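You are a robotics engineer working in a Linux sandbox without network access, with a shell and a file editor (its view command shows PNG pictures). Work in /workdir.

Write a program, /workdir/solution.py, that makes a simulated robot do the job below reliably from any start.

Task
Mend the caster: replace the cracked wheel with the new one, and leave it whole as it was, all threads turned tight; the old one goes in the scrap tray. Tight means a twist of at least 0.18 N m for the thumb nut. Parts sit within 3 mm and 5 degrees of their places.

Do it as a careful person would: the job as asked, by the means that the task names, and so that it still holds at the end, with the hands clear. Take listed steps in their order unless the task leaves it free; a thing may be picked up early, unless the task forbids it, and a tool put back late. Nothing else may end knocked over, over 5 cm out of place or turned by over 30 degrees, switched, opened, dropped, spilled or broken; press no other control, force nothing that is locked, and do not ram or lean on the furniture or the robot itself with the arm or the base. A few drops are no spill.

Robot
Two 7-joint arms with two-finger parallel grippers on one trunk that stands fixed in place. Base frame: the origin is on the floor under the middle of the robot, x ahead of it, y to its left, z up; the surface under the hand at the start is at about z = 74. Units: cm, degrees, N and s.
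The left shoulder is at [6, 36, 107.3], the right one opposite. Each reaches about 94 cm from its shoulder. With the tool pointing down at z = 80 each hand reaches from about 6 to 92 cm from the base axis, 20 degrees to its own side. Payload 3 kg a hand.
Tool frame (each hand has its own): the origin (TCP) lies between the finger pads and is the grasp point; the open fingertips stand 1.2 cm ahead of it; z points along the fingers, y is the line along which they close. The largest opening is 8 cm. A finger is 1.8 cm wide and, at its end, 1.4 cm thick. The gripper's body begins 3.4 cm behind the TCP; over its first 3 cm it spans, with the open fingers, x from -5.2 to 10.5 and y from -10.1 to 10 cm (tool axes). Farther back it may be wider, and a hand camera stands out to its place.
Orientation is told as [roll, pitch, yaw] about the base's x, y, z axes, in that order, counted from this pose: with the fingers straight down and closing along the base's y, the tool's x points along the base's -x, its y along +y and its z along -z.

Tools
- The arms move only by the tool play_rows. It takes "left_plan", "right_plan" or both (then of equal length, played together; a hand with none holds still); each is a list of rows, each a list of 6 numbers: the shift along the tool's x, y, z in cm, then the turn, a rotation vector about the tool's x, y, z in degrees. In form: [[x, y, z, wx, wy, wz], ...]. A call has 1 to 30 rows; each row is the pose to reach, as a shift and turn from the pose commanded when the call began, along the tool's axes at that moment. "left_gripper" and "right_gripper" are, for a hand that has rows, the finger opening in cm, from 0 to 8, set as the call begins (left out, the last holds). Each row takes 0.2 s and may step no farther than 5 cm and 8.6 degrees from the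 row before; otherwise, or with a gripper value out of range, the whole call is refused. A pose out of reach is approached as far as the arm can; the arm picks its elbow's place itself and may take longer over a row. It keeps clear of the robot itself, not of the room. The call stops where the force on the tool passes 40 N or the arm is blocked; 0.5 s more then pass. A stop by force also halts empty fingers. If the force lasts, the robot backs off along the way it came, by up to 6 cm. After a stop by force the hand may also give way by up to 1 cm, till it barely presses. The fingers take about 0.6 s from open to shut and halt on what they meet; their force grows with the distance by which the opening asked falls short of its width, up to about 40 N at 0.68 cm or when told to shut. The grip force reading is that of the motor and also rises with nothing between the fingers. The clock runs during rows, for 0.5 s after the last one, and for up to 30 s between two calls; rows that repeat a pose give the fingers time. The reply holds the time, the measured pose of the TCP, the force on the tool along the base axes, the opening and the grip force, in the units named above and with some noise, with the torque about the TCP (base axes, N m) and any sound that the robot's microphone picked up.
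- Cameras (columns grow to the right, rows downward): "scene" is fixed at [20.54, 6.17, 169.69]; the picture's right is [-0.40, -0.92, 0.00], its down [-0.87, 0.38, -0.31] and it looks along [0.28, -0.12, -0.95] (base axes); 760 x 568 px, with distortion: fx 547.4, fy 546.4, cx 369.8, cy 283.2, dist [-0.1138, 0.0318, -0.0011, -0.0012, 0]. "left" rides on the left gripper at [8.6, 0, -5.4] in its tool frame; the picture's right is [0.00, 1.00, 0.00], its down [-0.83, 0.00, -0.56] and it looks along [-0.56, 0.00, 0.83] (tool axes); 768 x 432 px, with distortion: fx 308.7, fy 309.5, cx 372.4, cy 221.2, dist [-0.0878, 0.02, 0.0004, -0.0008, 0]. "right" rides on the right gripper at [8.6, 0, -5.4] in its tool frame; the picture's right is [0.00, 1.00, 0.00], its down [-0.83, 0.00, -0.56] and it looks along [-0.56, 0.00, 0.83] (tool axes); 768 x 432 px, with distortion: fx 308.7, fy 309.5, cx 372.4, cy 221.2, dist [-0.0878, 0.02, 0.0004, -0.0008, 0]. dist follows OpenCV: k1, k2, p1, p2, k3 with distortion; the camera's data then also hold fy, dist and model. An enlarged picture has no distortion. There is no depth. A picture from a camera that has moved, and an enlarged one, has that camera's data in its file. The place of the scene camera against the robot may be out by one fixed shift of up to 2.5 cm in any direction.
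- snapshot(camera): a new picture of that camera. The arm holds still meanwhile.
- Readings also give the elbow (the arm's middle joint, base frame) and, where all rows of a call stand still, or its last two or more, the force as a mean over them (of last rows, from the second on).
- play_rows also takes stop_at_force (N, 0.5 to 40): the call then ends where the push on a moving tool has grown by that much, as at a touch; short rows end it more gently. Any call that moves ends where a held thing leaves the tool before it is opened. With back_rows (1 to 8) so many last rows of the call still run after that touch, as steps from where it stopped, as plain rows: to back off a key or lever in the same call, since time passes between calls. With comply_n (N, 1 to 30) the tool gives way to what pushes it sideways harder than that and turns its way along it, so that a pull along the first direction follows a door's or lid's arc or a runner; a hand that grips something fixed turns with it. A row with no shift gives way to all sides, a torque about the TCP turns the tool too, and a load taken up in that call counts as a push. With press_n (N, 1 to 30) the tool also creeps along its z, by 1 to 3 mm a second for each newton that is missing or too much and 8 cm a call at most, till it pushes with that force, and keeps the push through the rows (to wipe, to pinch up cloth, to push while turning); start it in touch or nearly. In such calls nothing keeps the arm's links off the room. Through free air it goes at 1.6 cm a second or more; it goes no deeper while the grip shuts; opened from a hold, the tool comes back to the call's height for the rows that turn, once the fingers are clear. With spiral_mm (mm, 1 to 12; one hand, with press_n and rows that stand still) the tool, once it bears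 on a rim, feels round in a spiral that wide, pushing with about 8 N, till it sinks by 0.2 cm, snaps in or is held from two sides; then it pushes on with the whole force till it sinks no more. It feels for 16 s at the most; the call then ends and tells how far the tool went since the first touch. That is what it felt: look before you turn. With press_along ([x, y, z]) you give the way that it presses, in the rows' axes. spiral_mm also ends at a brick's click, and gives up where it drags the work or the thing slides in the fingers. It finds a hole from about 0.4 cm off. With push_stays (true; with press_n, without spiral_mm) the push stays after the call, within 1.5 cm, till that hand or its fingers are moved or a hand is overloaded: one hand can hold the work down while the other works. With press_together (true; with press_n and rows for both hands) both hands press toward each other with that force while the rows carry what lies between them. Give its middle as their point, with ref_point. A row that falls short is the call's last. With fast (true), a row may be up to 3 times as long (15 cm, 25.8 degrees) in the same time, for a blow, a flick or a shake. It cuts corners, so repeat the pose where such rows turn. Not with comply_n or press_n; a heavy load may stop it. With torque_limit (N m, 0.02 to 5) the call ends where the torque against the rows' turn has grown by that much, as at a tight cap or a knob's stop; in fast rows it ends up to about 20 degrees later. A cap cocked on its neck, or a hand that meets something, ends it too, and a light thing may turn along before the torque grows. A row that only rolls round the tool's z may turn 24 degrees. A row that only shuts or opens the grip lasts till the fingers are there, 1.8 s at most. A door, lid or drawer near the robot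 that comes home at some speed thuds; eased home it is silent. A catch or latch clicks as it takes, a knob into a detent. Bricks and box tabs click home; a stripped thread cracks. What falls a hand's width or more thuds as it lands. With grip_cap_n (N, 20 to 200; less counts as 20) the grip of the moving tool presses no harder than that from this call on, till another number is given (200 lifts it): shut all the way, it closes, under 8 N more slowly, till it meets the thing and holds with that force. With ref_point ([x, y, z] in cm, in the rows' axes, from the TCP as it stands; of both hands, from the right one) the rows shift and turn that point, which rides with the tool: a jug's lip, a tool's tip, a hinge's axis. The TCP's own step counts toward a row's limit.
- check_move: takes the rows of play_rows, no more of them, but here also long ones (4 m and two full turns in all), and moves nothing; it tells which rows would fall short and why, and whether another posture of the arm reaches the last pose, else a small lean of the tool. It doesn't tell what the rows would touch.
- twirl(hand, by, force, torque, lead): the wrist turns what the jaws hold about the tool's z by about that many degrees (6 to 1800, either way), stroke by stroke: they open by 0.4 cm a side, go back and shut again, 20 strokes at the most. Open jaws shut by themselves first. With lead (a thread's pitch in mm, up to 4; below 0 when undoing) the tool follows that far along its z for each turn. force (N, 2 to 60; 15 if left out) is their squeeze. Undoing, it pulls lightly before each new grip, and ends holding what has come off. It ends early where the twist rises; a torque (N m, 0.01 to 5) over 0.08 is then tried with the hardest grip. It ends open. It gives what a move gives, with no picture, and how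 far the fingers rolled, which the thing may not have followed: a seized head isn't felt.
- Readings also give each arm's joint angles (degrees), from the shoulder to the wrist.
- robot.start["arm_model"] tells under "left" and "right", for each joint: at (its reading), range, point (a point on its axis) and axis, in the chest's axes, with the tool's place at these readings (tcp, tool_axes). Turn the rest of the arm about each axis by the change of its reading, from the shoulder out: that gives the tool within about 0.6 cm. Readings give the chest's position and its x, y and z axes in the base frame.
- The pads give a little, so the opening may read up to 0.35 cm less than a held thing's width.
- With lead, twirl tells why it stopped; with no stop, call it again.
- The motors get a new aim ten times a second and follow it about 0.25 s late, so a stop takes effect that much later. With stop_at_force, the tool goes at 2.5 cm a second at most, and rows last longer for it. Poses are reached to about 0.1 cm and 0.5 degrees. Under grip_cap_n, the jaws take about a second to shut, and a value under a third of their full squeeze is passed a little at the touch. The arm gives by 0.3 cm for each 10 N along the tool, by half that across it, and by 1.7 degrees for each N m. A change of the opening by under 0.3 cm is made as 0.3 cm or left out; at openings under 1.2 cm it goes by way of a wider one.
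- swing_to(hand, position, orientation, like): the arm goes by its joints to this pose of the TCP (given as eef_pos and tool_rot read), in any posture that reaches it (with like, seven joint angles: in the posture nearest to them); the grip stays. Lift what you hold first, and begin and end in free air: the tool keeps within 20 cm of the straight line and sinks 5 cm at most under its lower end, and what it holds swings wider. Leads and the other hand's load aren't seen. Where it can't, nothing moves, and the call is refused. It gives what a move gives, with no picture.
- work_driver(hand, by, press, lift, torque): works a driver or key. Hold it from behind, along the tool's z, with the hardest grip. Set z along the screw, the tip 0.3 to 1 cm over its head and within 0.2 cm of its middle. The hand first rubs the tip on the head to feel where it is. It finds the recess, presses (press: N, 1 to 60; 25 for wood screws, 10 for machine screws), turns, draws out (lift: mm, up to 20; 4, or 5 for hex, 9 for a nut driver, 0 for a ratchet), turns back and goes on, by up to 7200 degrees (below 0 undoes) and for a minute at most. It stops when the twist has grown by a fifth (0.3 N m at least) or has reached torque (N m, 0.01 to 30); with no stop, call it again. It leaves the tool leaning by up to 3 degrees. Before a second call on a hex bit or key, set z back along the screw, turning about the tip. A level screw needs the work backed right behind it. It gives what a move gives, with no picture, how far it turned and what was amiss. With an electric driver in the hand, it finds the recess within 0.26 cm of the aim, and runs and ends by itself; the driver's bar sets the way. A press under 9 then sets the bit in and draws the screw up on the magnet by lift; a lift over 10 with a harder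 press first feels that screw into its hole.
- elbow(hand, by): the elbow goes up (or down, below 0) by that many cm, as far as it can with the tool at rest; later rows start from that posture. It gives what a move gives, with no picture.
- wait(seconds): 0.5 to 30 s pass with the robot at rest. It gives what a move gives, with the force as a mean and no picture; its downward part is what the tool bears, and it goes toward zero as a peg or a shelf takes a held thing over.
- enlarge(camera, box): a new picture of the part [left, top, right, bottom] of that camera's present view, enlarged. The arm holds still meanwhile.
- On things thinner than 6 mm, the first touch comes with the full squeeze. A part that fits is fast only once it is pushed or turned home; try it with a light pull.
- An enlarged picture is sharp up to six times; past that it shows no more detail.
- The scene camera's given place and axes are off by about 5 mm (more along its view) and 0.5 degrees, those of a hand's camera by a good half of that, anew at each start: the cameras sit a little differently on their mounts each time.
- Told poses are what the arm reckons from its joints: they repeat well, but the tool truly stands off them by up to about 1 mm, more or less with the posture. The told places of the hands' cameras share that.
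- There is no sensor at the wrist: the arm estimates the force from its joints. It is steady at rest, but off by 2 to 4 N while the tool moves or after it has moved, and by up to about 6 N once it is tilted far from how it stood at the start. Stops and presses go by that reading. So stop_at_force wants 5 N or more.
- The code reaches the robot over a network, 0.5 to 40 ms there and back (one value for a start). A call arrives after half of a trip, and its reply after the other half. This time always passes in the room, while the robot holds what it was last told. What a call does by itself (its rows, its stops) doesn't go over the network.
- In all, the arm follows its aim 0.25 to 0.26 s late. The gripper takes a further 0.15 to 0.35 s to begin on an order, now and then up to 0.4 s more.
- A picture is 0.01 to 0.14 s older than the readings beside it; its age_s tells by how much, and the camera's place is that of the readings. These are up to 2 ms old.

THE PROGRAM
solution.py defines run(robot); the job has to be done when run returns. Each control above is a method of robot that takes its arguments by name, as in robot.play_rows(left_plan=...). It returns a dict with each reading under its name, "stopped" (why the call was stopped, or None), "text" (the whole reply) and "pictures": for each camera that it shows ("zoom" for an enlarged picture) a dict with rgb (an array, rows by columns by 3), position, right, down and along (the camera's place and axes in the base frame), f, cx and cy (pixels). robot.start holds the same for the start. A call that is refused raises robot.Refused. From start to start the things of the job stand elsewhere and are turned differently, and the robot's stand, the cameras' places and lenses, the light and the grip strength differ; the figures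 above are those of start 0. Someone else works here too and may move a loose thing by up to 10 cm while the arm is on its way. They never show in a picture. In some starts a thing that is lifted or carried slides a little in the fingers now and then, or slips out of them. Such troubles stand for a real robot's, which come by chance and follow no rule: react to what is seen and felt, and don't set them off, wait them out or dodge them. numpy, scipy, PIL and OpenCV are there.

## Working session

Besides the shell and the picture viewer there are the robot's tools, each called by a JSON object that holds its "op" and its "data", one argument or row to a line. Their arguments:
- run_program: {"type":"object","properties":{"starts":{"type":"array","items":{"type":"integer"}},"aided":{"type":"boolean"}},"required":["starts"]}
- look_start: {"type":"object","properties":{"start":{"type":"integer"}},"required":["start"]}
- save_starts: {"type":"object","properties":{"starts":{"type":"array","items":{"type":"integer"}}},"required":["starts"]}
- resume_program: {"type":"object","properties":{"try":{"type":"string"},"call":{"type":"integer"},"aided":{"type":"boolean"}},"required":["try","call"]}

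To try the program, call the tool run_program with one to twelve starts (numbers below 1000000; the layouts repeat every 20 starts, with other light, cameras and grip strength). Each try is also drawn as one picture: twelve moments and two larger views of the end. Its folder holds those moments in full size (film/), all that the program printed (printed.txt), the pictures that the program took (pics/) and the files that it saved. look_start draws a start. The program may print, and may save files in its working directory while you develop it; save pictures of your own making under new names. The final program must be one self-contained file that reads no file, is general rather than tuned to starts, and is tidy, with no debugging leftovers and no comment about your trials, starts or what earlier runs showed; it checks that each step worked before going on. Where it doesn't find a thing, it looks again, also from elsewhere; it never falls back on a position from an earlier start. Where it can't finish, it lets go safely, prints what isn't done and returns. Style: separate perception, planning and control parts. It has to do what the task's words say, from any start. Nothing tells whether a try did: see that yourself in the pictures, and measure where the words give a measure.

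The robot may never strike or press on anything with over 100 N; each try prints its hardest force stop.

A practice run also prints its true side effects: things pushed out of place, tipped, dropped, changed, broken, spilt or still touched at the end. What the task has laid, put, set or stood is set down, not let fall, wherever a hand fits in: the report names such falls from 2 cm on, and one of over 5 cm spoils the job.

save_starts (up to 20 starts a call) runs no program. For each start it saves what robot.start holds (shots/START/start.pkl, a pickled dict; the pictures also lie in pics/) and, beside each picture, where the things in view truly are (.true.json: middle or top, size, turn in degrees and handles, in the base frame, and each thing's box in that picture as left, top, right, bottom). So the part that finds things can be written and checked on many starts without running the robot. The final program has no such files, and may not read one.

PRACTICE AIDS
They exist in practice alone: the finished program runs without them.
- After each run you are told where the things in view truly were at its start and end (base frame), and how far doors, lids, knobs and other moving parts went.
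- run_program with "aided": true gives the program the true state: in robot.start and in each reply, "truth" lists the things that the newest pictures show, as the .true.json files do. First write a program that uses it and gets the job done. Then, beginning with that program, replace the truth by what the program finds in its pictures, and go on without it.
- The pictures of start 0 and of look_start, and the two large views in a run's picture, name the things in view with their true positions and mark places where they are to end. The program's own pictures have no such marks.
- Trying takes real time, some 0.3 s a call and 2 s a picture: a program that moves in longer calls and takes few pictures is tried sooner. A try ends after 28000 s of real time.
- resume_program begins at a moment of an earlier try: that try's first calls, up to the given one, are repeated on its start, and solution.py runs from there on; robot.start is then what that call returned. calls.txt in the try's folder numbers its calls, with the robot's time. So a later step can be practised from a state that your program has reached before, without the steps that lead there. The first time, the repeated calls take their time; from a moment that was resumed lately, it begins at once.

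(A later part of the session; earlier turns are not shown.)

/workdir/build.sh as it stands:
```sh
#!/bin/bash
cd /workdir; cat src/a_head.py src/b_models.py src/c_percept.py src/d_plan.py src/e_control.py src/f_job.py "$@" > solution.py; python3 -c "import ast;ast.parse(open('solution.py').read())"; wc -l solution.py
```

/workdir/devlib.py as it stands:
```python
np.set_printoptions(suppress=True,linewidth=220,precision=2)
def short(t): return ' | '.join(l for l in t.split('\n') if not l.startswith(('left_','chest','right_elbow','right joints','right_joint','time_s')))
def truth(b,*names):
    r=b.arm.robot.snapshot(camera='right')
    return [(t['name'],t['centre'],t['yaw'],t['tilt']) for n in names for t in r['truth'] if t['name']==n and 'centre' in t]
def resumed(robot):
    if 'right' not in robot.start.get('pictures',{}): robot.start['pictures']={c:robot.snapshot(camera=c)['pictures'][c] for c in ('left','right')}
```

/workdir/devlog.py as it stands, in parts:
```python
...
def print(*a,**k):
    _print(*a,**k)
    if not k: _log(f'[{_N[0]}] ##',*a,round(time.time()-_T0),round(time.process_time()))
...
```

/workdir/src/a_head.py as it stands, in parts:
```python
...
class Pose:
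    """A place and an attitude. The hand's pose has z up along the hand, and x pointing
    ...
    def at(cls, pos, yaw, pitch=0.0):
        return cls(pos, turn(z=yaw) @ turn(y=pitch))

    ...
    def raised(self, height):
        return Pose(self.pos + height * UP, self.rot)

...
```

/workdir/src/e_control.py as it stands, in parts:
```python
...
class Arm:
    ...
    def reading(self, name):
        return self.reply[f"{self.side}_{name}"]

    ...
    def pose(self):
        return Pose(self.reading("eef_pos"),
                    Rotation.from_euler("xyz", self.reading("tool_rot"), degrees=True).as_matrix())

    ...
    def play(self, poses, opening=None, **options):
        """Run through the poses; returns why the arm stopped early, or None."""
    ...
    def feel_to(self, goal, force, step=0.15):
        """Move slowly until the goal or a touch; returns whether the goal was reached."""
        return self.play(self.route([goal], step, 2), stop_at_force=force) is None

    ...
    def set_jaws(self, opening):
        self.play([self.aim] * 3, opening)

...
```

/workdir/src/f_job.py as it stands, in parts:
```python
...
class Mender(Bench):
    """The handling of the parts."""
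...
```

View /workdir/tmp/a.png

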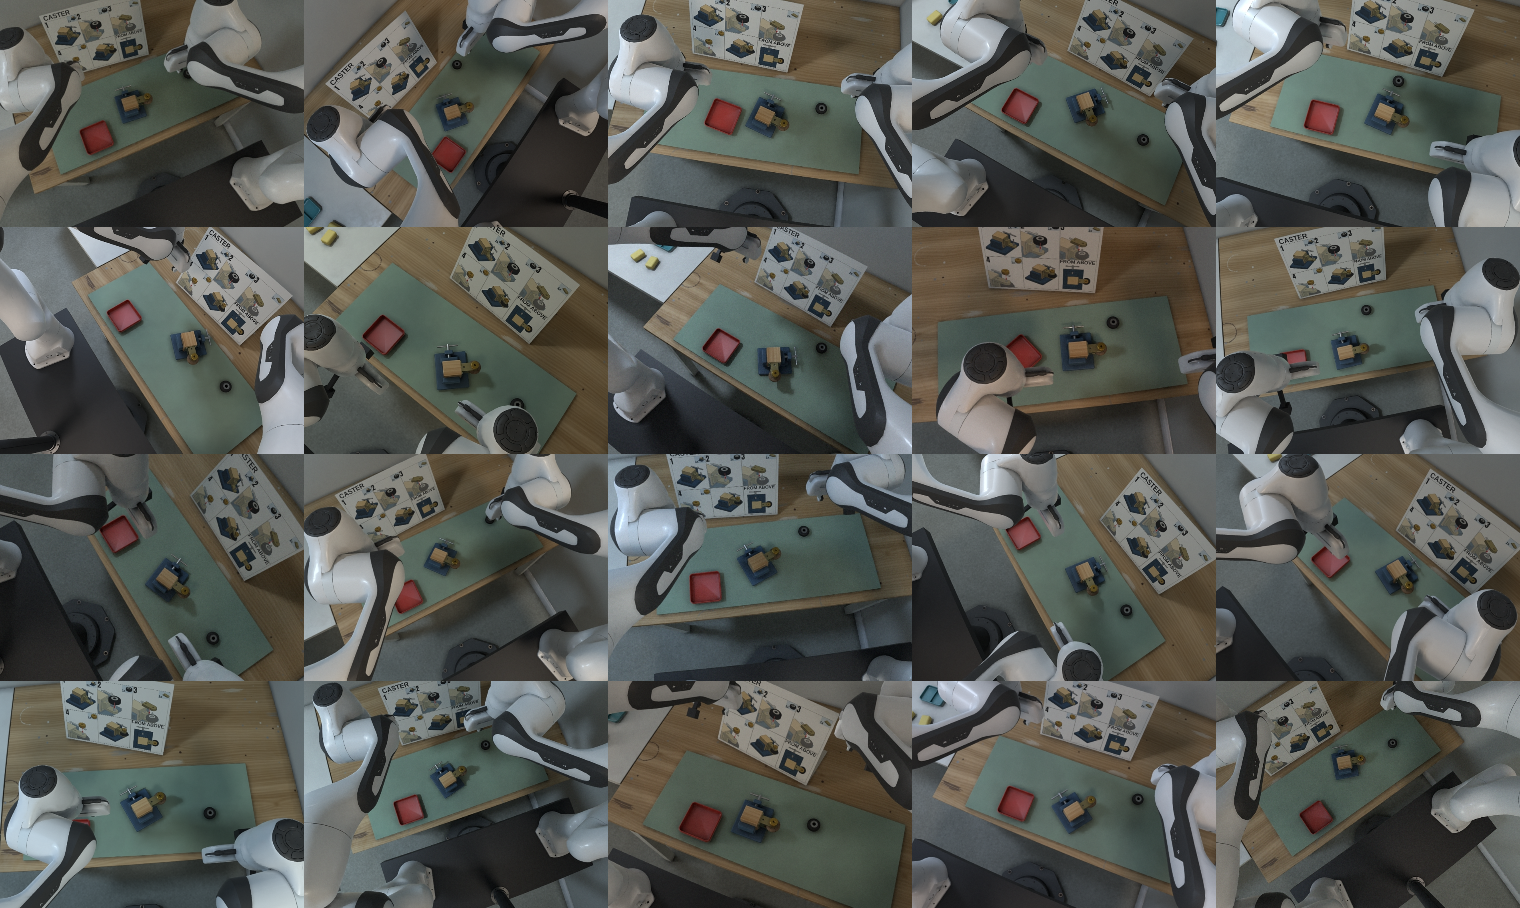

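```bash
cd /workdir && grep -n -E "twirl|try_twist|looks_like.*thumb|set_jaws.*0 ->" runs/016_start24/log.txt | cut -c1-250 | sed -n 1,34p; echo; grep -h -E "try_twist" runs/016_*/log.txt runs/015_*/log.txt | cut -c1-120 | awk '{print $NF}' | tr '\n' ' '; for d in runs/016_* runs/015_*; do echo -n "$d "; grep -E "set_jaws.*right 0 ->" $d/log.txt | head -1 | grep -o " g[0-9.]*"; done
```

```text
16:[37]     looks_like V14 thumb nut Fit(P([ 55.74 -18.17  82.36] y-100.4 t0.0) s0.90) -> True [-0.62  0.24  1.25]
19:[42]     twirl right -1800 -> None | at P([ 55.72 -18.17  84.09] y-114.9 t0.3) F[-0.4, 0.2, -2.2] w4.14 g0.1 None -900.0 
20:[48]     looks_like V15 thumb nut Fit(P([ 55.72 -18.21  82.61] y-100.4 t0.0) s0.94) -> True [-0.9   0.29  1.37]
22:[53]     twirl right -1800 -> None | at P([ 55.71 -18.09  84.51] y-115.3 t0.6) F[-1.7, 0.4, -0.1] w4.12 g0.1 None -900.0 
23:[57]     looks_like V16 thumb nut Fit(P([ 55.66 -18.19  82.85] y-100.5 t0.0) s0.92) -> True [-0.76  0.26  1.3 ]
25:[62]     twirl right -1800 -> it has come off its thread and is still held | at P([ 55.67 -18.17  84.93] y-115.0 t0.1) F[-1.3, -0.4, -2.2] w2.62 g28.4 it has come off its thread and is still held -540.0 
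26:[63]     set_jaws right 0 -> None | at P([ 55.68 -18.21  85.  ] y-115.0 t0.1) F[0.8, 0.0, -2.1] w2.62 g37.4 None  
33:[78]     set_jaws right 3.80 -> None | at P([ 55.8  -27.72  76.53] y79.8 t0.4) F[-0.9, -1.8, 0.4] w3.82 g0.1 None  
35:[83]     looks_like V18 thumb nut Fit(P([ 55.85 -27.74  74.98] y64.5 t0.0) s0.76) -> True [-0.27  0.2   1.18]
42:[91]     set_jaws right 0 -> None | at P([ 55.99 -16.65  82.82] y79.2 t0.2) F[-1.1, -1.2, 1.0] w2.71 g38.0 None  
58:[110]     set_jaws right 0 -> None | at P([ 55.67 -18.17  80.82] y64.6 t0.3) F[-1.1, -1.4, 0.7] w4.6 g37.9 None  
67:[119]     set_jaws right 5.70 -> None | at P([50.83 12.49 76.79] y91.9 t0.4) F[-0.2, -1.6, 1.3] w5.69 g0.1 None  
76:[133]     set_jaws right 0 -> None | at P([ 72.54 -13.32  76.35] y25.0 t0.2) F[0.1, -1.5, 0.2] w4.43 g37.5 None  
90:[146]     set_jaws right 5.70 -> None | at P([ 55.68 -18.1   80.75] y79.2 t0.1) F[0.0, -1.0, 0.2] w5.73 g0.0 None  
99:[158]     set_jaws right 0 -> None | at P([ 48.28 -23.34  76.43] y79.3 t0.3) F[0.0, -0.3, 0.0] w2.71 g37.9 None  
119:[177]     looks_like V41 thumb nut Fit(P([ 55.85 -27.73  75.  ] y64.5 t0.0) s0.74) -> True [-0.31  0.21  1.2 ]
122:[182]     set_jaws right 0 -> None | at P([ 55.86 -27.66  76.44] y49.3 t0.3) F[-0.4, -1.2, 0.1] w2.58 g38.2 None  
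133:[192]     twirl right 1800 -> None | at P([ 55.64 -18.22  84.26] y-122.1 t1.1) F[-1.5, 0.6, -0.8] w4.03 g0.1 None 1100.0 
135:[204]     looks_like V46 thumb nut Fit(P([ 55.62 -18.21  82.65] y-86.4 t0.0) s0.95) -> True [-0.87  0.28  1.36]
136:[206]     looks_like V47 thumb nut Fit(P([ 55.62 -18.21  82.65] y-86.3 t0.0) s0.94) -> True [-0.83  0.27  1.34]
138:[211]     twirl right 1800 -> the twist at the wrist rose to the torque asked for | at P([ 55.61 -18.2   83.9 ] y-83.5 t0.4) F[-0.9, 0.2, 0.8] w4.14 g0.0 the twist at the wrist rose to the torque asked for 1073.0 
141:[215]     looks_like V48 thumb nut Fit(P([ 55.57 -18.23  82.36] y-113.3 t0.0) s0.96) -> True [-0.87  0.28  1.36]
142:[217]     looks_like V49 thumb nut Fit(P([ 55.57 -18.22  82.35] y-113.3 t0.0) s0.94) -> True [-0.81  0.26  1.31]
144:[222]     set_jaws right 0 -> None | at P([ 55.58 -18.14  83.81] y81.3 t0.0) F[1.5, 0.5, 0.1] w2.62 g38.3 None  
145:[238]     set_jaws right 3.80 -> None | at P([ 55.55 -18.15  83.78] y60.7 t0.2) F[-1.2, -1.0, -1.6] w3.82 g0.1 None  
146:[238]     try_twist P([ 55.57 -18.22  82.35] y-113.3 t0.0) -> 0.20 
147:[239]     twirl right 1800 -> the twist at the wrist rose to the torque asked for | at P([ 55.57 -18.14  83.78] y57.5 t0.1) F[0.0, 1.0, -0.6] w3.93 g0.1 the twist at the wrist rose to the torque asked for 2.0 
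150:[242]     looks_like V50 thumb nut Fit(P([ 55.53 -18.26  82.35] y-116.3 t0.0) s0.96) -> True [-0.81  0.26  1.32]
151:[244]     looks_like V51 thumb nut Fit(P([ 55.52 -18.25  82.35] y-116.4 t0.0) s0.95) -> True [-0.87  0.26  1.35]
153:[249]     set_jaws right 0 -> None | at P([ 55.54 -18.25  83.79] y78.6 t0.1) F[1.3, 1.0, 0.3] w2.62 g37.7 None  
154:[265]     set_jaws right 3.80 -> None | at P([ 55.53 -18.22  83.79] y57.8 t0.1) F[-0.4, -0.1, 0.3] w3.82 g0.0 None  
155:[265]     try_twist P([ 55.52 -18.25  82.35] y-116.4 t0.0) -> 0.18 
156:[266]     twirl right 1800 -> the twist at the wrist rose to the torque asked for | at P([ 55.53 -18.22  83.78] y55.8 t0.1) F[-0.3, 0.4, 0.6] w3.93 g0.1 the twist at the wrist rose to the torque asked for 1.0 
159:[269]     looks_like V52 thumb nut Fit(P([ 55.51 -18.23  82.35] y-87.4 t0.0) s0.96) -> True [-0.79  0.26  1.31]

0.34 0.31 0.20 0.18 0.26 0.23 0.25 0.13 0.18 0.13 0.17 0.30 0.35 0.33 0.17 0.41 0.32 0.31 0.33 0.37 runs/016_start0  g39.0
runs/016_start21  g44.5
runs/016_start23  g32.7
runs/016_start24  g37.4
runs/016_start25  g41.1
runs/016_start27  g38.9
runs/016_start28  g37.4
runs/016_start29  g34.3
runs/016_start30  g29.5
runs/016_start31  g40.0
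runs/016_start33  g30.0
runs/016_start34  g45.0
runs/015_start2  g40.0
runs/015_start6  g40.7
```

```bash
cd /workdir && grep -n -E "twirl|try_twist|looks_like.*thumb|##" runs/016_start34/log.txt | cut -c1-260 | sed -n 1,26p; echo; grep -h -E "twirl right -" runs/016_*/log.txt runs/015_*/log.txt | grep -v "> None" | cut -c1-260 | sed 's/.*-> //' | cut -c1-200
```

```text
13:[34] ## Done: find the caster, the tray and the new wheel. 51 4
16:[37]     looks_like V14 thumb nut Fit(P([68.19 -4.84 82.26] y-104.4 t0.0) s0.97) -> True [-1.01  0.27  1.31]
19:[42]     twirl right -1800 -> None | at P([68.21 -4.86 83.99] y-119.4 t0.4) F[0.6, -1.6, -1.2] w4.12 g0.1 None -900.0 
20:[46]     looks_like V15 thumb nut Fit(P([68.18 -4.82 82.52] y-105.2 t0.0) s0.97) -> True [-0.98  0.26  1.3 ]
22:[51]     twirl right -1800 -> None | at P([68.15 -4.85 84.23] y-120.2 t0.4) F[1.2, 1.0, -0.7] w4.12 g0.0 None -870.0 
23:[55]     looks_like V16 thumb nut Fit(P([68.11 -4.83 82.76] y-104.7 t0.0) s0.97) -> True [-1.15  0.28  1.37]
25:[60]     twirl right -1800 -> it turns too hard, or the strokes slip, at about 0.74 N m | at P([68.03 -4.96 84.42] y107.5 t0.0) F[-0.6, -0.4, 0.5] w4.12 g0.0 it turns too hard, or the strokes slip, at about 0.74 N m -524.0 
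26:[63]     looks_like V17 thumb nut Fit(P([67.96 -4.89 82.84] y-103.1 t0.0) s0.97) -> True [-1.02  0.26  1.3 ]
28:[68]     twirl right -1800 -> None | at P([67.87 -5.55 85.06] y-120.9 t0.7) F[-0.3, -0.3, 0.8] w4.03 g0.1 None -900.0 
29:[72]     looks_like V18 thumb nut Fit(P([67.92 -5.38 82.89] y-100.9 t0.0) s0.97) -> True [-0.94  0.26  1.3 ]
31:[77]     twirl right -1800 -> None | at P([67.86 -6.06 85.01] y-118.2 t0.6) F[0.8, -1.3, 0.5] w4.03 g0.0 None -900.0 
32:[81]     looks_like V19 thumb nut Fit(P([67.89 -5.88 82.88] y-99.9 t0.0) s0.97) -> True [-0.95  0.25  1.32]
34:[86]     twirl right -1800 -> None | at P([67.86 -6.78 85.02] y-116.9 t0.6) F[0.7, 0.0, 2.1] w4.03 g0.0 None -900.0 
35:[90]     looks_like V20 thumb nut Fit(P([67.96 -6.47 82.89] y-128.4 t0.0) s0.82) -> True [-0.84  0.24  1.29]
36:[90] ## Trouble: the thumb nut does not come off. 706 7
38:[93]     looks_like V21 thumb nut Fit(P([67.96 -6.47 82.9 ] y-128.1 t0.0) s0.82) -> True [-0.78  0.23  1.28]
41:[98]     twirl right -1800 -> None | at P([67.89 -7.07 84.99] y-123.0 t0.5) F[-0.1, 1.0, 1.3] w4.12 g0.0 None -890.0 
42:[102]     looks_like V22 thumb nut Fit(P([68.48 -3.51 81.4 ] y-85.1 t0.0) s0.26) -> False [-0.05  0.01  0.42]
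43:[102] ## Trouble: the thumb nut has left its stud. 806 7
45:[105]     looks_like V23 thumb nut Fit(P([68.48 -3.46 81.24] y-90.0 t0.0) s0.26) -> False [-0.01  0.01  0.42]
51:[112]     looks_like V26 thumb nut Fit(P([68.42 -6.63 75.28] y4.5 t0.0) s0.23) -> False [-0.33 -0.11  0.56]
52:[115]     looks_like V27 thumb nut Fit(P([70.8  -8.66 74.11] y4.7 t0.0) s0.26) -> False [-0.45  0.02  0.03]
53:[117]     looks_like V28 thumb nut Fit(P([67.93 -6.92 82.88] y-97.8 t0.0) s0.95) -> True [-0.92  0.25  1.29]
56:[122]     twirl right -1800 -> it turns too hard, or the strokes slip, at about 0.72 N m | at P([67.83 -7.24 84.74] y111.6 t0.2) F[0.4, 0.2, 1.1] w4.09 g0.0 it turns too hard, or the strokes slip, at about 0.72 N m -724.0 
57:[125]     looks_like V29 thumb nut Fit(P([67.77 -7.27 82.87] y-97.7 t0.0) s0.98) -> True [-0.95  0.25  1.28]
59:[130]     twirl right -1800 -> None | at P([67.63 -8.04 84.99] y-121.8 t0.4) F[-0.5, 0.7, 0.4] w4.12 g0.1 None -890.0 

it has come off its thread and is still held | at P([52.68 -8.69 84.82] y-100.8 t0.1) F[-1.0, -0.5, -1.9] w2.64 g27.6 it has come off its thread and is still held -540.0 
it has come off its thread and is still held | at P([45.27 -5.59 85.04] y-96.7 t0.2) F[2.2, -1.8, -1.3] w2.52 g43.5 it has come off its thread and is still held -560.0 
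it has come off its thread and is still held | at P([48.03  3.29 84.89] y-86.4 t0.4) F[-0.8, 0.5, -1.2] w2.53 g33.1 it has come off its thread and is still held -420.0 
it has come off its thread and is still held | at P([ 55.67 -18.17  84.93] y-115.0 t0.1) F[-1.3, -0.4, -2.2] w2.62 g28.4 it has come off its thread and is still held -540.0 
it has come off its thread and is still held | at P([48.24 -4.26 85.12] y-99.0 t0.3) F[-0.4, -1.4, -0.5] w2.62 g24.9 it has come off its thread and is still held -540.0 
it has come off its thread and is still held | at P([34.92 -5.94 84.99] y-119.8 t0.1) F[-1.2, 0.4, -3.1] w2.59 g27.6 it has come off its thread and is still held -560.0 
it has come off its thread and is still held | at P([ 63.75 -24.26  84.94] y-127.6 t0.2) F[0.6, -0.4, -3.8] w2.54 g29.8 it has come off its thread and is still held -500.0 
it has come off its thread and is still held | at P([ 47.54 -18.36  84.84] y-109.3 t0.3) F[1.1, -1.0, -0.2] w2.54 g26.9 it has come off its thread and is still held -510.0 
it has come off its thread and is still held | at P([ 59.78 -13.19  84.86] y-112.1 t0.4) F[-0.6, 0.3, -2.3] w2.52 g29.3 it has come off its thread and is still held -510.0 
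it has come off its thread and is still held | at P([ 58.2  -13.74  84.9 ] y-107.3 t0.3) F[0.5, 0.6, 0.1] w2.6 g24.6 it has come off its thread and is still held -390.0 
it has come off its thread and is still held | at P([ 67.59 -14.99  84.98] y-121.6 t0.4) F[-1.0, -1.5, -1.7] w2.58 g29.4 it has come off its thread and is still held -510.0 
it turns too hard, or the strokes slip, at about 0.74 N m | at P([68.03 -4.96 84.42] y107.5 t0.0) F[-0.6, -0.4, 0.5] w4.12 g0.0 it turns too hard, or the strokes slip, at about 0.74 N m -524.0 
it turns too hard, or the strokes slip, at about 0.72 N m | at P([67.83 -7.24 84.74] y111.6 t0.2) F[0.4, 0.2, 1.1] w4.09 g0.0 it turns too hard, or the strokes slip, at about 0.72 N m -724.0 
it has come off its thread and is still held | at P([67.76 -8.2  85.05] y-121.2 t0.2) F[-0.1, 1.1, -0.5] w2.6 g45.0 it has come off its thread and is still held -350.0 
it has come off its thread and is still held | at P([52.66 -5.25 84.92] y-99.7 t0.3) F[0.5, -0.6, -1.0] w2.63 g24.6 it has come off its thread and is still held -540.0 
it has come off its thread and is still held | at P([75.83 -8.92 84.98] y-131.2 t0.5) F[-3.4, -1.7, -1.9] w2.62 g25.2 it has come off its thread and is still held -630.0 
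```

```bash
cd /workdir && sed -n 215,242p runs/016_start24/calls.txt | tr '\n' ';'; cat > e10.py <<'EOF'
def run(robot):
    resumed(robot)
    b=Mender(robot); A=b.right
    print(short(robot.start['text']))
    r=robot.wait(seconds=1); print('open',r['right_torque'],r['right_force'])
    A.set_jaws(0); print('shut',A.reading('torque'),A.reading('force'),A.opening,A.pose.yaw)
    A.play([A.aim]*4); print('shut',A.reading('torque'),A.reading('force'),A.opening,A.pose.yaw)
    for k in range(16):
        g=A.aim@Pose.at([0,0,0],-1.5); A.play([g]*4)
        print(k,round(g.yaw,1),round(A.pose.yaw,1),A.reading('torque'),A.reading('force'),A.opening,A.reading('grip_force'),[t[2] for t in truth(b,'thumb nut','caster vise')], A.reply['stopped'], 'heard' in A.reply['text'])
    A.set_jaws(4); A.play([A.aim]*4); print('open',A.reading('torque'),A.reading('force'),A.opening,A.pose.yaw,[t[2] for t in truth(b,'thumb nut','caster vise')])
    g=A.aim@Pose.at([0,0,0],-3); A.play([g]*4); print('free -',A.reading('torque'))
    g=A.aim@Pose.at([0,0,0],6); A.play([g]*4); print('free +',A.reading('torque'))
    g=A.aim@Pose.at([0,0,0],-6); A.play([g]*4); print('free -',A.reading('torque'))
EOF
./build.sh devlib.py e10.py
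```

```text
215 736.7 s enlarge;216 738.3 s play_rows;217 738.4 s enlarge;218 738.9 s check_move;219 741.6 s play_rows;220 742.5 s play_rows;221 745.8 s play_rows;222 747.4 s play_rows;223 748.7 s play_rows;224 750.0 s play_rows;225 751.3 s play_rows;226 752.6 s play_rows;227 754.0 s play_rows;228 755.3 s play_rows;229 756.6 s play_rows;230 757.9 s play_rows;231 759.2 s play_rows;232 760.6 s play_rows;233 761.9 s play_rows;234 763.2 s play_rows;235 764.5 s play_rows;236 765.9 s play_rows;237 767.2 s play_rows;238 768.5 s play_rows;239 780.9 s twirl;240 783.0 s play_rows;241 785.1 s play_rows;242 785.1 s enlarge;1237 solution.py
```

{"op": "resume_program", "data": {
  "try": "016_start24",
  "call": 221,
  "aided": true
}}

```text
start 24: the program ran to its end; ended at 779 s after 43 calls; force stops 0; side effects: none; picture: runs/018_start24/film.png
truly, at the start (base frame, cm): caster vise middle [58.7, -12.5, 79.0], turned -100.0 degrees; new wheel middle [72.5, -13.3, 75.8], turned -9.0 degrees; side plate middle [56.0, -16.7, 81.8], turned -100.0 degrees; thumb nut middle [55.8, -18.1, 83.0], turned -100.0 degrees; cracked wheel middle [55.8, -18.1, 80.2], turned -100.0 degrees; scrap tray top [50.6, 12.8, 75.3], turned -90.0 degrees; scrap tray middle [50.6, 12.8, 76.0], turned -90.0 degrees; caster work board middle [59.8, -12.1, 74.4], turned -90.0 degrees
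truly, at the end (base frame, cm): caster vise middle [58.6, -12.6, 79.0], turned -101.0 degrees; new wheel middle [55.6, -18.2, 80.2], turned 44.0 degrees; side plate middle [55.9, -16.8, 81.8], turned -101.0 degrees; thumb nut middle [55.6, -18.2, 83.0], turned -85.0 degrees; cracked wheel middle [50.9, 12.6, 76.2], turned -73.0 degrees; scrap tray top [50.6, 12.8, 75.3], turned -90.0 degrees; caster work board middle [59.8, -12.2, 74.4], turned -90.0 degrees; scrap tray middle [50.6, 12.8, 76.0], turned -90.0 degrees; caster leaflet middle [90.3, -10.4, 87.3], turned -93.0 degrees
right_eef_pos: [55.56, -18.16, 83.81] | right_tool_rot: [0.1, 0.0, 81.3] | right_force: [-1.6, 0.8, 0.6] | right_torque: [0.01, -0.13, 0.18] | right_gripper_width: 4.64 | right_grip_force: 0.1
open [0.0, -0.12, 0.18] [-1.5, 0.8, 0.6]
shut [0.02, 0.02, 0.14] [-2.0, 0.0, 2.0] 2.62 81.3
shut [0.01, -0.19, 0.12] [1.4, 0.8, 0.8] 2.62 81.3
0 79.8 80.4 [0.1, -0.11, 0.44] [-3.0, -1.0, 2.9] 2.62 38.2 [-83.0, -101.0] None False
1 78.3 78.7 [0.21, -0.06, 0.37] [-2.2, -1.3, 1.3] 2.62 38.5 [-83.0, -101.0] None False
2 76.8 77.4 [0.16, -0.08, 0.32] [-1.0, -0.3, 0.3] 2.62 37.6 [-84.0, -101.0] None False
3 75.3 75.7 [0.18, -0.12, 0.34] [-2.0, -0.8, -0.3] 2.62 38.1 [-84.0, -101.0] None False
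4 73.8 74.4 [0.12, -0.01, 0.3] [-2.6, -0.3, 2.1] 2.6 37.8 [-84.0, -101.0] None False
5 72.3 72.7 [0.06, -0.05, 0.3] [-2.5, 0.0, 3.6] 2.6 38.3 [-84.0, -101.0] None False
6 70.8 71.3 [0.08, -0.07, 0.14] [0.5, 0.3, 0.4] 2.6 38.6 [-84.0, -101.0] None False
7 69.3 69.7 [0.03, -0.16, 0.16] [1.0, 1.2, 0.7] 2.58 37.8 [-84.0, -101.0] None False
8 67.8 68.0 [-0.08, 0.02, 0.02] [2.0, 1.3, -1.5] 2.58 38.3 [-84.0, -101.0] None False
9 66.3 66.4 [0.02, -0.25, 0.13] [-2.9, 0.8, 1.1] 2.56 38.2 [-84.0, -101.0] None False
10 64.8 65.1 [0.15, -0.2, -0.01] [-0.6, 0.3, -1.0] 2.54 38.5 [-84.0, -101.0] None False
11 63.3 63.4 [0.13, 0.08, -0.01] [0.8, 0.4, -0.3] 2.52 38.0 [-84.0, -101.0] None False
12 61.8 61.9 [0.08, -0.14, 0.08] [0.9, 0.4, 0.2] 2.52 37.8 [-84.0, -101.0] None False
13 60.3 60.9 [0.09, -0.09, 0.09] [-2.1, -0.5, 1.6] 2.52 37.9 [-84.0, -101.0] None False
14 58.8 59.6 [0.26, -0.12, 0.19] [-1.2, -1.4, 0.8] 2.52 38.2 [-84.0, -101.0] None False
15 57.3 57.8 [-0.04, 0.1, 0.29] [1.4, 0.2, 0.3] 2.52 38.3 [-85.0, -101.0] None False
open [0.19, 0.06, 0.03] [-0.1, -1.1, -0.5] 4.01 57.29991273349309 [-85.0, -101.0]
free - [0.07, -0.08, 0.01]
free + [0.28, -0.18, 0.03]
free - [0.14, -0.11, 0.07]
```

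```bash
cd /workdir && grep -E "calibrate|find_board" runs/016_start34/log.txt | cut -c1-260 | head -4; cat > e10.py <<'EOF'
def run(robot):
    resumed(robot)
    b=Mender(robot); A=b.right
    print(short(robot.start['text']), truth(b,'thumb nut','caster vise'))
    home=A.aim
    A.set_jaws(0); print('shut',A.reading('torque'),A.reading('force'),A.opening,A.pose.pos, truth(b,'thumb nut','caster vise'))
    ok=A.feel_to(A.aim.raised(1.0),7,step=0.1); print(ok,short(A.reply['text']),truth(b,'thumb nut','caster vise'))
EOF
./build.sh devlib.py e10.py
```

```text
[4]     find_board V2 -> B(P([65.04  1.19 74.9 ] y1.0 t0.0) [ 4.53  0.13 -0.14]) 
[7]     find_board V3 -> B(P([65.07  1.23 74.9 ] y1.0 t0.0) [ 4.57  0.13 -0.15]) 
[27]     calibrate [V5, V6, V7, V8, V9, V10] thumb nut P([67.91 -4.62 82.2 ] y-103.5 t0.0) -> [[ 0.01  0.12  0.28 -0.3  -0.45  0.57], P([68.24 -4.85 82.28] y-104.3 t0.0)] 
[249]     calibrate [V50, V51, V52, V53, V54, V55] cracked wheel P([56.24 -3.45 74.76] y-173.5 t0.0) -> [[-0.04 -0.09 -0.2   0.19  0.1   0.62], P([55.99 -3.43 74.86] y-173.5 t0.0)] 
1230 solution.py
```

{"op": "resume_program", "data": {
  "try": "016_start34",
  "call": 67,
  "aided": true
}}

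```text
start 34: the program ran to its end; ended at 292 s after 7 calls; force stops 0; side effects: caster nut is still touched; picture: runs/019_start34/film.png
truly, at the start (base frame, cm): caster vise middle [71.5, 0.6, 79.0], turned -104.0 degrees; new wheel middle [65.0, -27.7, 75.8], turned 178.0 degrees; side plate middle [68.6, -3.4, 81.8], turned -104.0 degrees; thumb nut middle [68.2, -4.8, 83.0], turned -104.0 degrees; cracked wheel middle [68.2, -4.8, 80.2], turned -104.0 degrees; scrap tray top [56.2, 25.8, 75.3], turned -89.0 degrees; scrap tray middle [56.2, 25.8, 76.0], turned -89.0 degrees; caster work board middle [65.6, 0.9, 74.4], turned -89.0 degrees
truly, at the end (base frame, cm): caster vise middle [71.3, 0.4, 79.0], turned -105.0 degrees; new wheel middle [65.0, -27.7, 75.8], turned 178.0 degrees; side plate middle [68.4, -3.5, 81.8], turned -105.0 degrees; thumb nut middle [67.9, -4.9, 83.6], turned 18.0 degrees; cracked wheel middle [68.0, -4.9, 80.2], turned -105.0 degrees; scrap tray top [56.2, 25.8, 75.3], turned -89.0 degrees; caster work board middle [65.6, 0.9, 74.4], turned -89.0 degrees; caster leaflet middle [96.1, -3.6, 87.3], turned -89.0 degrees; scrap tray middle [56.2, 25.8, 76.0], turned -89.0 degrees
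right_eef_pos: [67.97, -4.92, 84.35] | right_tool_rot: [-0.1, -0.1, 61.6] | right_force: [0.1, 0.3, 1.9] | right_torque: [-0.06, -0.01, 0.24] | right_gripper_width: 4.62 | right_grip_force: 0.0 [('thumb nut', [68.0, -4.9, 83.6], 18.0, 0), ('caster vise', [71.4, 0.4, 79.0], -105.0, 0)]
shut [-0.11, -0.04, 0.16] [1.1, 0.0, 1.6] 2.57 [67.99 -4.94 84.33] [('thumb nut', [68.0, -4.9, 83.6], 18.0, 0), ('caster vise', [71.3, 0.4, 79.0], -105.0, 0)]
False right_eef_pos: [67.96, -4.92, 84.33] | right_tool_rot: [-0.1, -0.1, 61.7] | right_force: [-0.6, -0.1, 1.1] | right_torque: [-0.1, -0.12, -0.01] | right_gripper_width: 2.57 | right_grip_force: 45.4 | stopped in row 5 (right hand): the force on the tool changed by as much as was asked; the commanded pose now lies on the row's line, as far along as the tool got [('thumb nut', [67.9, -4.9, 83.6], 18.0, 0), ('caster vise', [71.3, 0.4, 79.0], -105.0, 0)]
```

```bash
cd /workdir && cat > e10.py <<'EOF'
def run(robot):
    resumed(robot)
    b=Mender(robot); A=b.right
    def st(l): print(l,A.pose.pos,round(A.pose.yaw,1),A.reading('force'),A.reading('torque'),A.opening,str(A.reply['stopped'])[:60],truth(b,'thumb nut','caster vise'))
    home=A.aim
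    A.set_jaws(0); st('shut')
    for k in range(3):
        A.play([A.aim.raised(0.08)]*4); st('up')
    for k in range(5):
        A.play([A.aim@Pose.at([0,0,0],3)]*4); st('ccw')
    for k in range(6):
        A.play([A.aim@Pose.at([0,0,0],-5)]*3); st('cw')
    for k in range(7):
        A.play([A.aim@Pose.at([0,0,0],5)]*3); st('ccw')
EOF
./build.sh devlib.py e10.py
```

```text
1237 solution.py
```

{"op": "resume_program", "data": {
  "try": "016_start34",
  "call": 67,
  "aided": true
}}

```text
start 34: the program ran to its end; ended at 315 s after 46 calls; force stops 0; side effects: caster nut is still touched; picture: runs/020_start34/film.png
truly, at the start (base frame, cm): caster vise middle [71.5, 0.6, 79.0], turned -104.0 degrees; new wheel middle [65.0, -27.7, 75.8], turned 178.0 degrees; side plate middle [68.6, -3.4, 81.8], turned -104.0 degrees; thumb nut middle [68.2, -4.8, 83.0], turned -104.0 degrees; cracked wheel middle [68.2, -4.8, 80.2], turned -104.0 degrees; scrap tray top [56.2, 25.8, 75.3], turned -89.0 degrees; scrap tray middle [56.2, 25.8, 76.0], turned -89.0 degrees; caster work board middle [65.6, 0.9, 74.4], turned -89.0 degrees
truly, at the end (base frame, cm): caster vise middle [71.3, 0.4, 79.0], turned -105.0 degrees; new wheel middle [65.0, -27.7, 75.8], turned 178.0 degrees; side plate middle [68.4, -3.5, 81.8], turned -105.0 degrees; thumb nut middle [68.0, -4.9, 83.8], turned 38.0 degrees; cracked wheel middle [68.0, -4.9, 80.2], turned -105.0 degrees; scrap tray top [56.2, 25.8, 75.3], turned -89.0 degrees; caster work board middle [65.6, 0.9, 74.4], turned -89.0 degrees; caster leaflet middle [96.1, -3.6, 87.3], turned -89.0 degrees; scrap tray middle [56.2, 25.8, 76.0], turned -89.0 degrees
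.7 [1.1, -0.9, 1.1] [0.05, 0.06, -0.07] 2.57 None [('thumb nut', [67.9, -4.9, 83.8], 30.0, 0), ('caster vise', [71.3, 0.4, 79.0], -105.0, 0)]
ccw [67.95 -4.9  84.5 ] 76.6 [-0.7, 0.4, -0.1] [-0.03, -0.08, -0.03] 2.57 None [('thumb nut', [67.9, -4.9, 83.8], 33.0, 0), ('caster vise', [71.3, 0.4, 79.0], -105.0, 0)]
cw [67.95 -4.9  84.55] 71.7 [0.2, -0.9, 0.5] [-0.07, 0.01, -0.02] 2.57 None [('thumb nut', [67.9, -4.9, 83.8], 28.0, 0), ('caster vise', [71.3, 0.4, 79.0], -105.0, 0)]
cw [67.96 -4.93 84.49] 66.6 [0.5, 0.5, 0.2] [-0.01, 0.01, -0.04] 2.57 None [('thumb nut', [67.9, -4.9, 83.8], 23.0, 0), ('caster vise', [71.3, 0.4, 79.0], -105.0, 0)]
cw [67.92 -4.87 84.57] 62.1 [1.7, 0.0, 1.1] [-0.08, 0.07, -0.09] 2.57 None [('thumb nut', [67.9, -4.9, 83.9], 19.0, 0), ('caster vise', [71.3, 0.4, 79.0], -105.0, 0)]
cw [67.94 -4.9  84.53] 56.9 [0.3, -0.6, -1.0] [0.04, -0.22, 0.03] 2.57 None [('thumb nut', [67.9, -4.9, 83.8], 14.0, 0), ('caster vise', [71.3, 0.4, 79.0], -105.0, 0)]
cw [67.92 -4.94 84.49] 51.7 [2.2, -0.5, 0.6] [-0.06, -0.2, 0.03] 2.57 None [('thumb nut', [67.9, -4.9, 83.8], 8.0, 0), ('caster vise', [71.3, 0.4, 79.0], -105.0, 0)]
cw [67.94 -4.93 84.45] 46.8 [1.6, -1.0, -1.0] [-0.06, 0.04, -0.01] 2.57 None [('thumb nut', [67.9, -4.9, 83.8], 3.0, 0), ('caster vise', [71.3, 0.4, 79.0], -105.0, 0)]
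ccw [67.94 -4.92 84.5 ] 51.8 [1.4, 0.7, -0.2] [-0.24, 0.05, -0.09] 2.57 None [('thumb nut', [67.9, -4.9, 83.8], 9.0, 0), ('caster vise', [71.3, 0.4, 79.0], -105.0, 0)]
ccw [67.94 -4.92 84.47] 56.9 [0.9, 0.3, -0.3] [-0.21, -0.05, -0.11] 2.57 None [('thumb nut', [67.9, -4.9, 83.8], 14.0, 0), ('caster vise', [71.3, 0.4, 79.0], -105.0, 0)]
ccw [67.94 -4.91 84.46] 61.9 [1.6, -0.4, 0.3] [-0.03, 0.02, 0.04] 2.57 None [('thumb nut', [67.9, -4.9, 83.8], 19.0, 0), ('caster vise', [71.3, 0.4, 79.0], -105.0, 0)]
ccw [67.94 -4.91 84.48] 66.6 [-0.1, -0.5, 0.6] [0.08, -0.12, -0.07] 2.57 None [('thumb nut', [67.9, -4.9, 83.8], 23.0, 0), ('caster vise', [71.3, 0.4, 79.0], -105.0, 0)]
ccw [67.94 -4.9  84.47] 71.7 [0.5, 0.4, -1.1] [0.03, -0.04, -0.11] 2.57 None [('thumb nut', [67.9, -4.9, 83.8], 28.0, 0), ('caster vise', [71.3, 0.4, 79.0], -105.0, 0)]
ccw [67.95 -4.9  84.45] 76.5 [1.5, -0.7, 0.2] [-0.08, 0.02, -0.06] 2.57 None [('thumb nut', [67.9, -4.9, 83.8], 33.0, 0), ('caster vise', [71.3, 0.4, 79.0], -105.0, 0)]
ccw [67.96 -4.92 84.54] 81.6 [1.9, -0.5, -1.8] [-0.01, 0.16, 0.01] 2.57 None [('thumb nut', [68.0, -4.9, 83.8], 38.0, 0), ('caster vise', [71.3, 0.4, 79.0], -105.0, 0)]
```

```bash
cd /workdir && head -8 runs/020_start34/printed.txt | cut -c1-200
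```

```text
shut [67.99 -4.94 84.33] 61.6 [1.2, 0.1, 1.5] [-0.12, -0.03, 0.16] 2.57 None [('thumb nut', [68.0, -4.9, 83.6], 18.0, 0), ('caster vise', [71.3, 0.4, 79.0], -105.0, 0)]
up [67.99 -4.94 84.33] 61.7 [1.3, 0.0, 1.5] [-0.16, -0.07, 0.17] 2.57 None [('thumb nut', [68.0, -4.9, 83.6], 18.0, 0), ('caster vise', [71.3, 0.4, 79.0], -105.0, 0)]
up [67.99 -4.94 84.33] 61.6 [3.7, 0.6, -0.7] [-0.18, -0.14, 0.17] 2.57 None [('thumb nut', [68.0, -4.9, 83.6], 18.0, 0), ('caster vise', [71.3, 0.4, 79.0], -105.0, 0)]
up [67.95 -4.92 84.5 ] 61.6 [2.7, -0.5, 0.0] [0.0, -0.07, 0.01] 2.57 None [('thumb nut', [67.9, -4.9, 83.8], 18.0, 0), ('caster vise', [71.3, 0.4, 79.0], -105.0, 0)]
ccw [67.95 -4.9  84.48] 64.9 [1.4, 0.3, 0.1] [-0.15, -0.04, -0.04] 2.57 None [('thumb nut', [67.9, -4.9, 83.8], 21.0, 0), ('caster vise', [71.3, 0.4, 79.0], -105.0, 0)]
ccw [67.95 -4.91 84.49] 67.6 [1.1, -0.1, -2.0] [-0.17, 0.08, -0.04] 2.57 None [('thumb nut', [67.9, -4.9, 83.8], 24.0, 0), ('caster vise', [71.3, 0.4, 79.0], -105.0, 0)]
ccw [67.95 -4.91 84.5 ] 70.9 [-0.6, 0.0, -0.8] [0.11, -0.15, -0.1] 2.57 None [('thumb nut', [67.9, -4.9, 83.8], 27.0, 0), ('caster vise', [71.3, 0.4, 79.0], -105.0, 0)]
ccw [67.95 -4.89 84.49] 73.7 [1.1, -0.9, 1.1] [0.05, 0.06, -0.07] 2.57 None [('thumb nut', [67.9, -4.9, 83.8], 30.0, 0), ('caster vise', [71.3, 0.4, 79.0], -105.0, 0)]
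```

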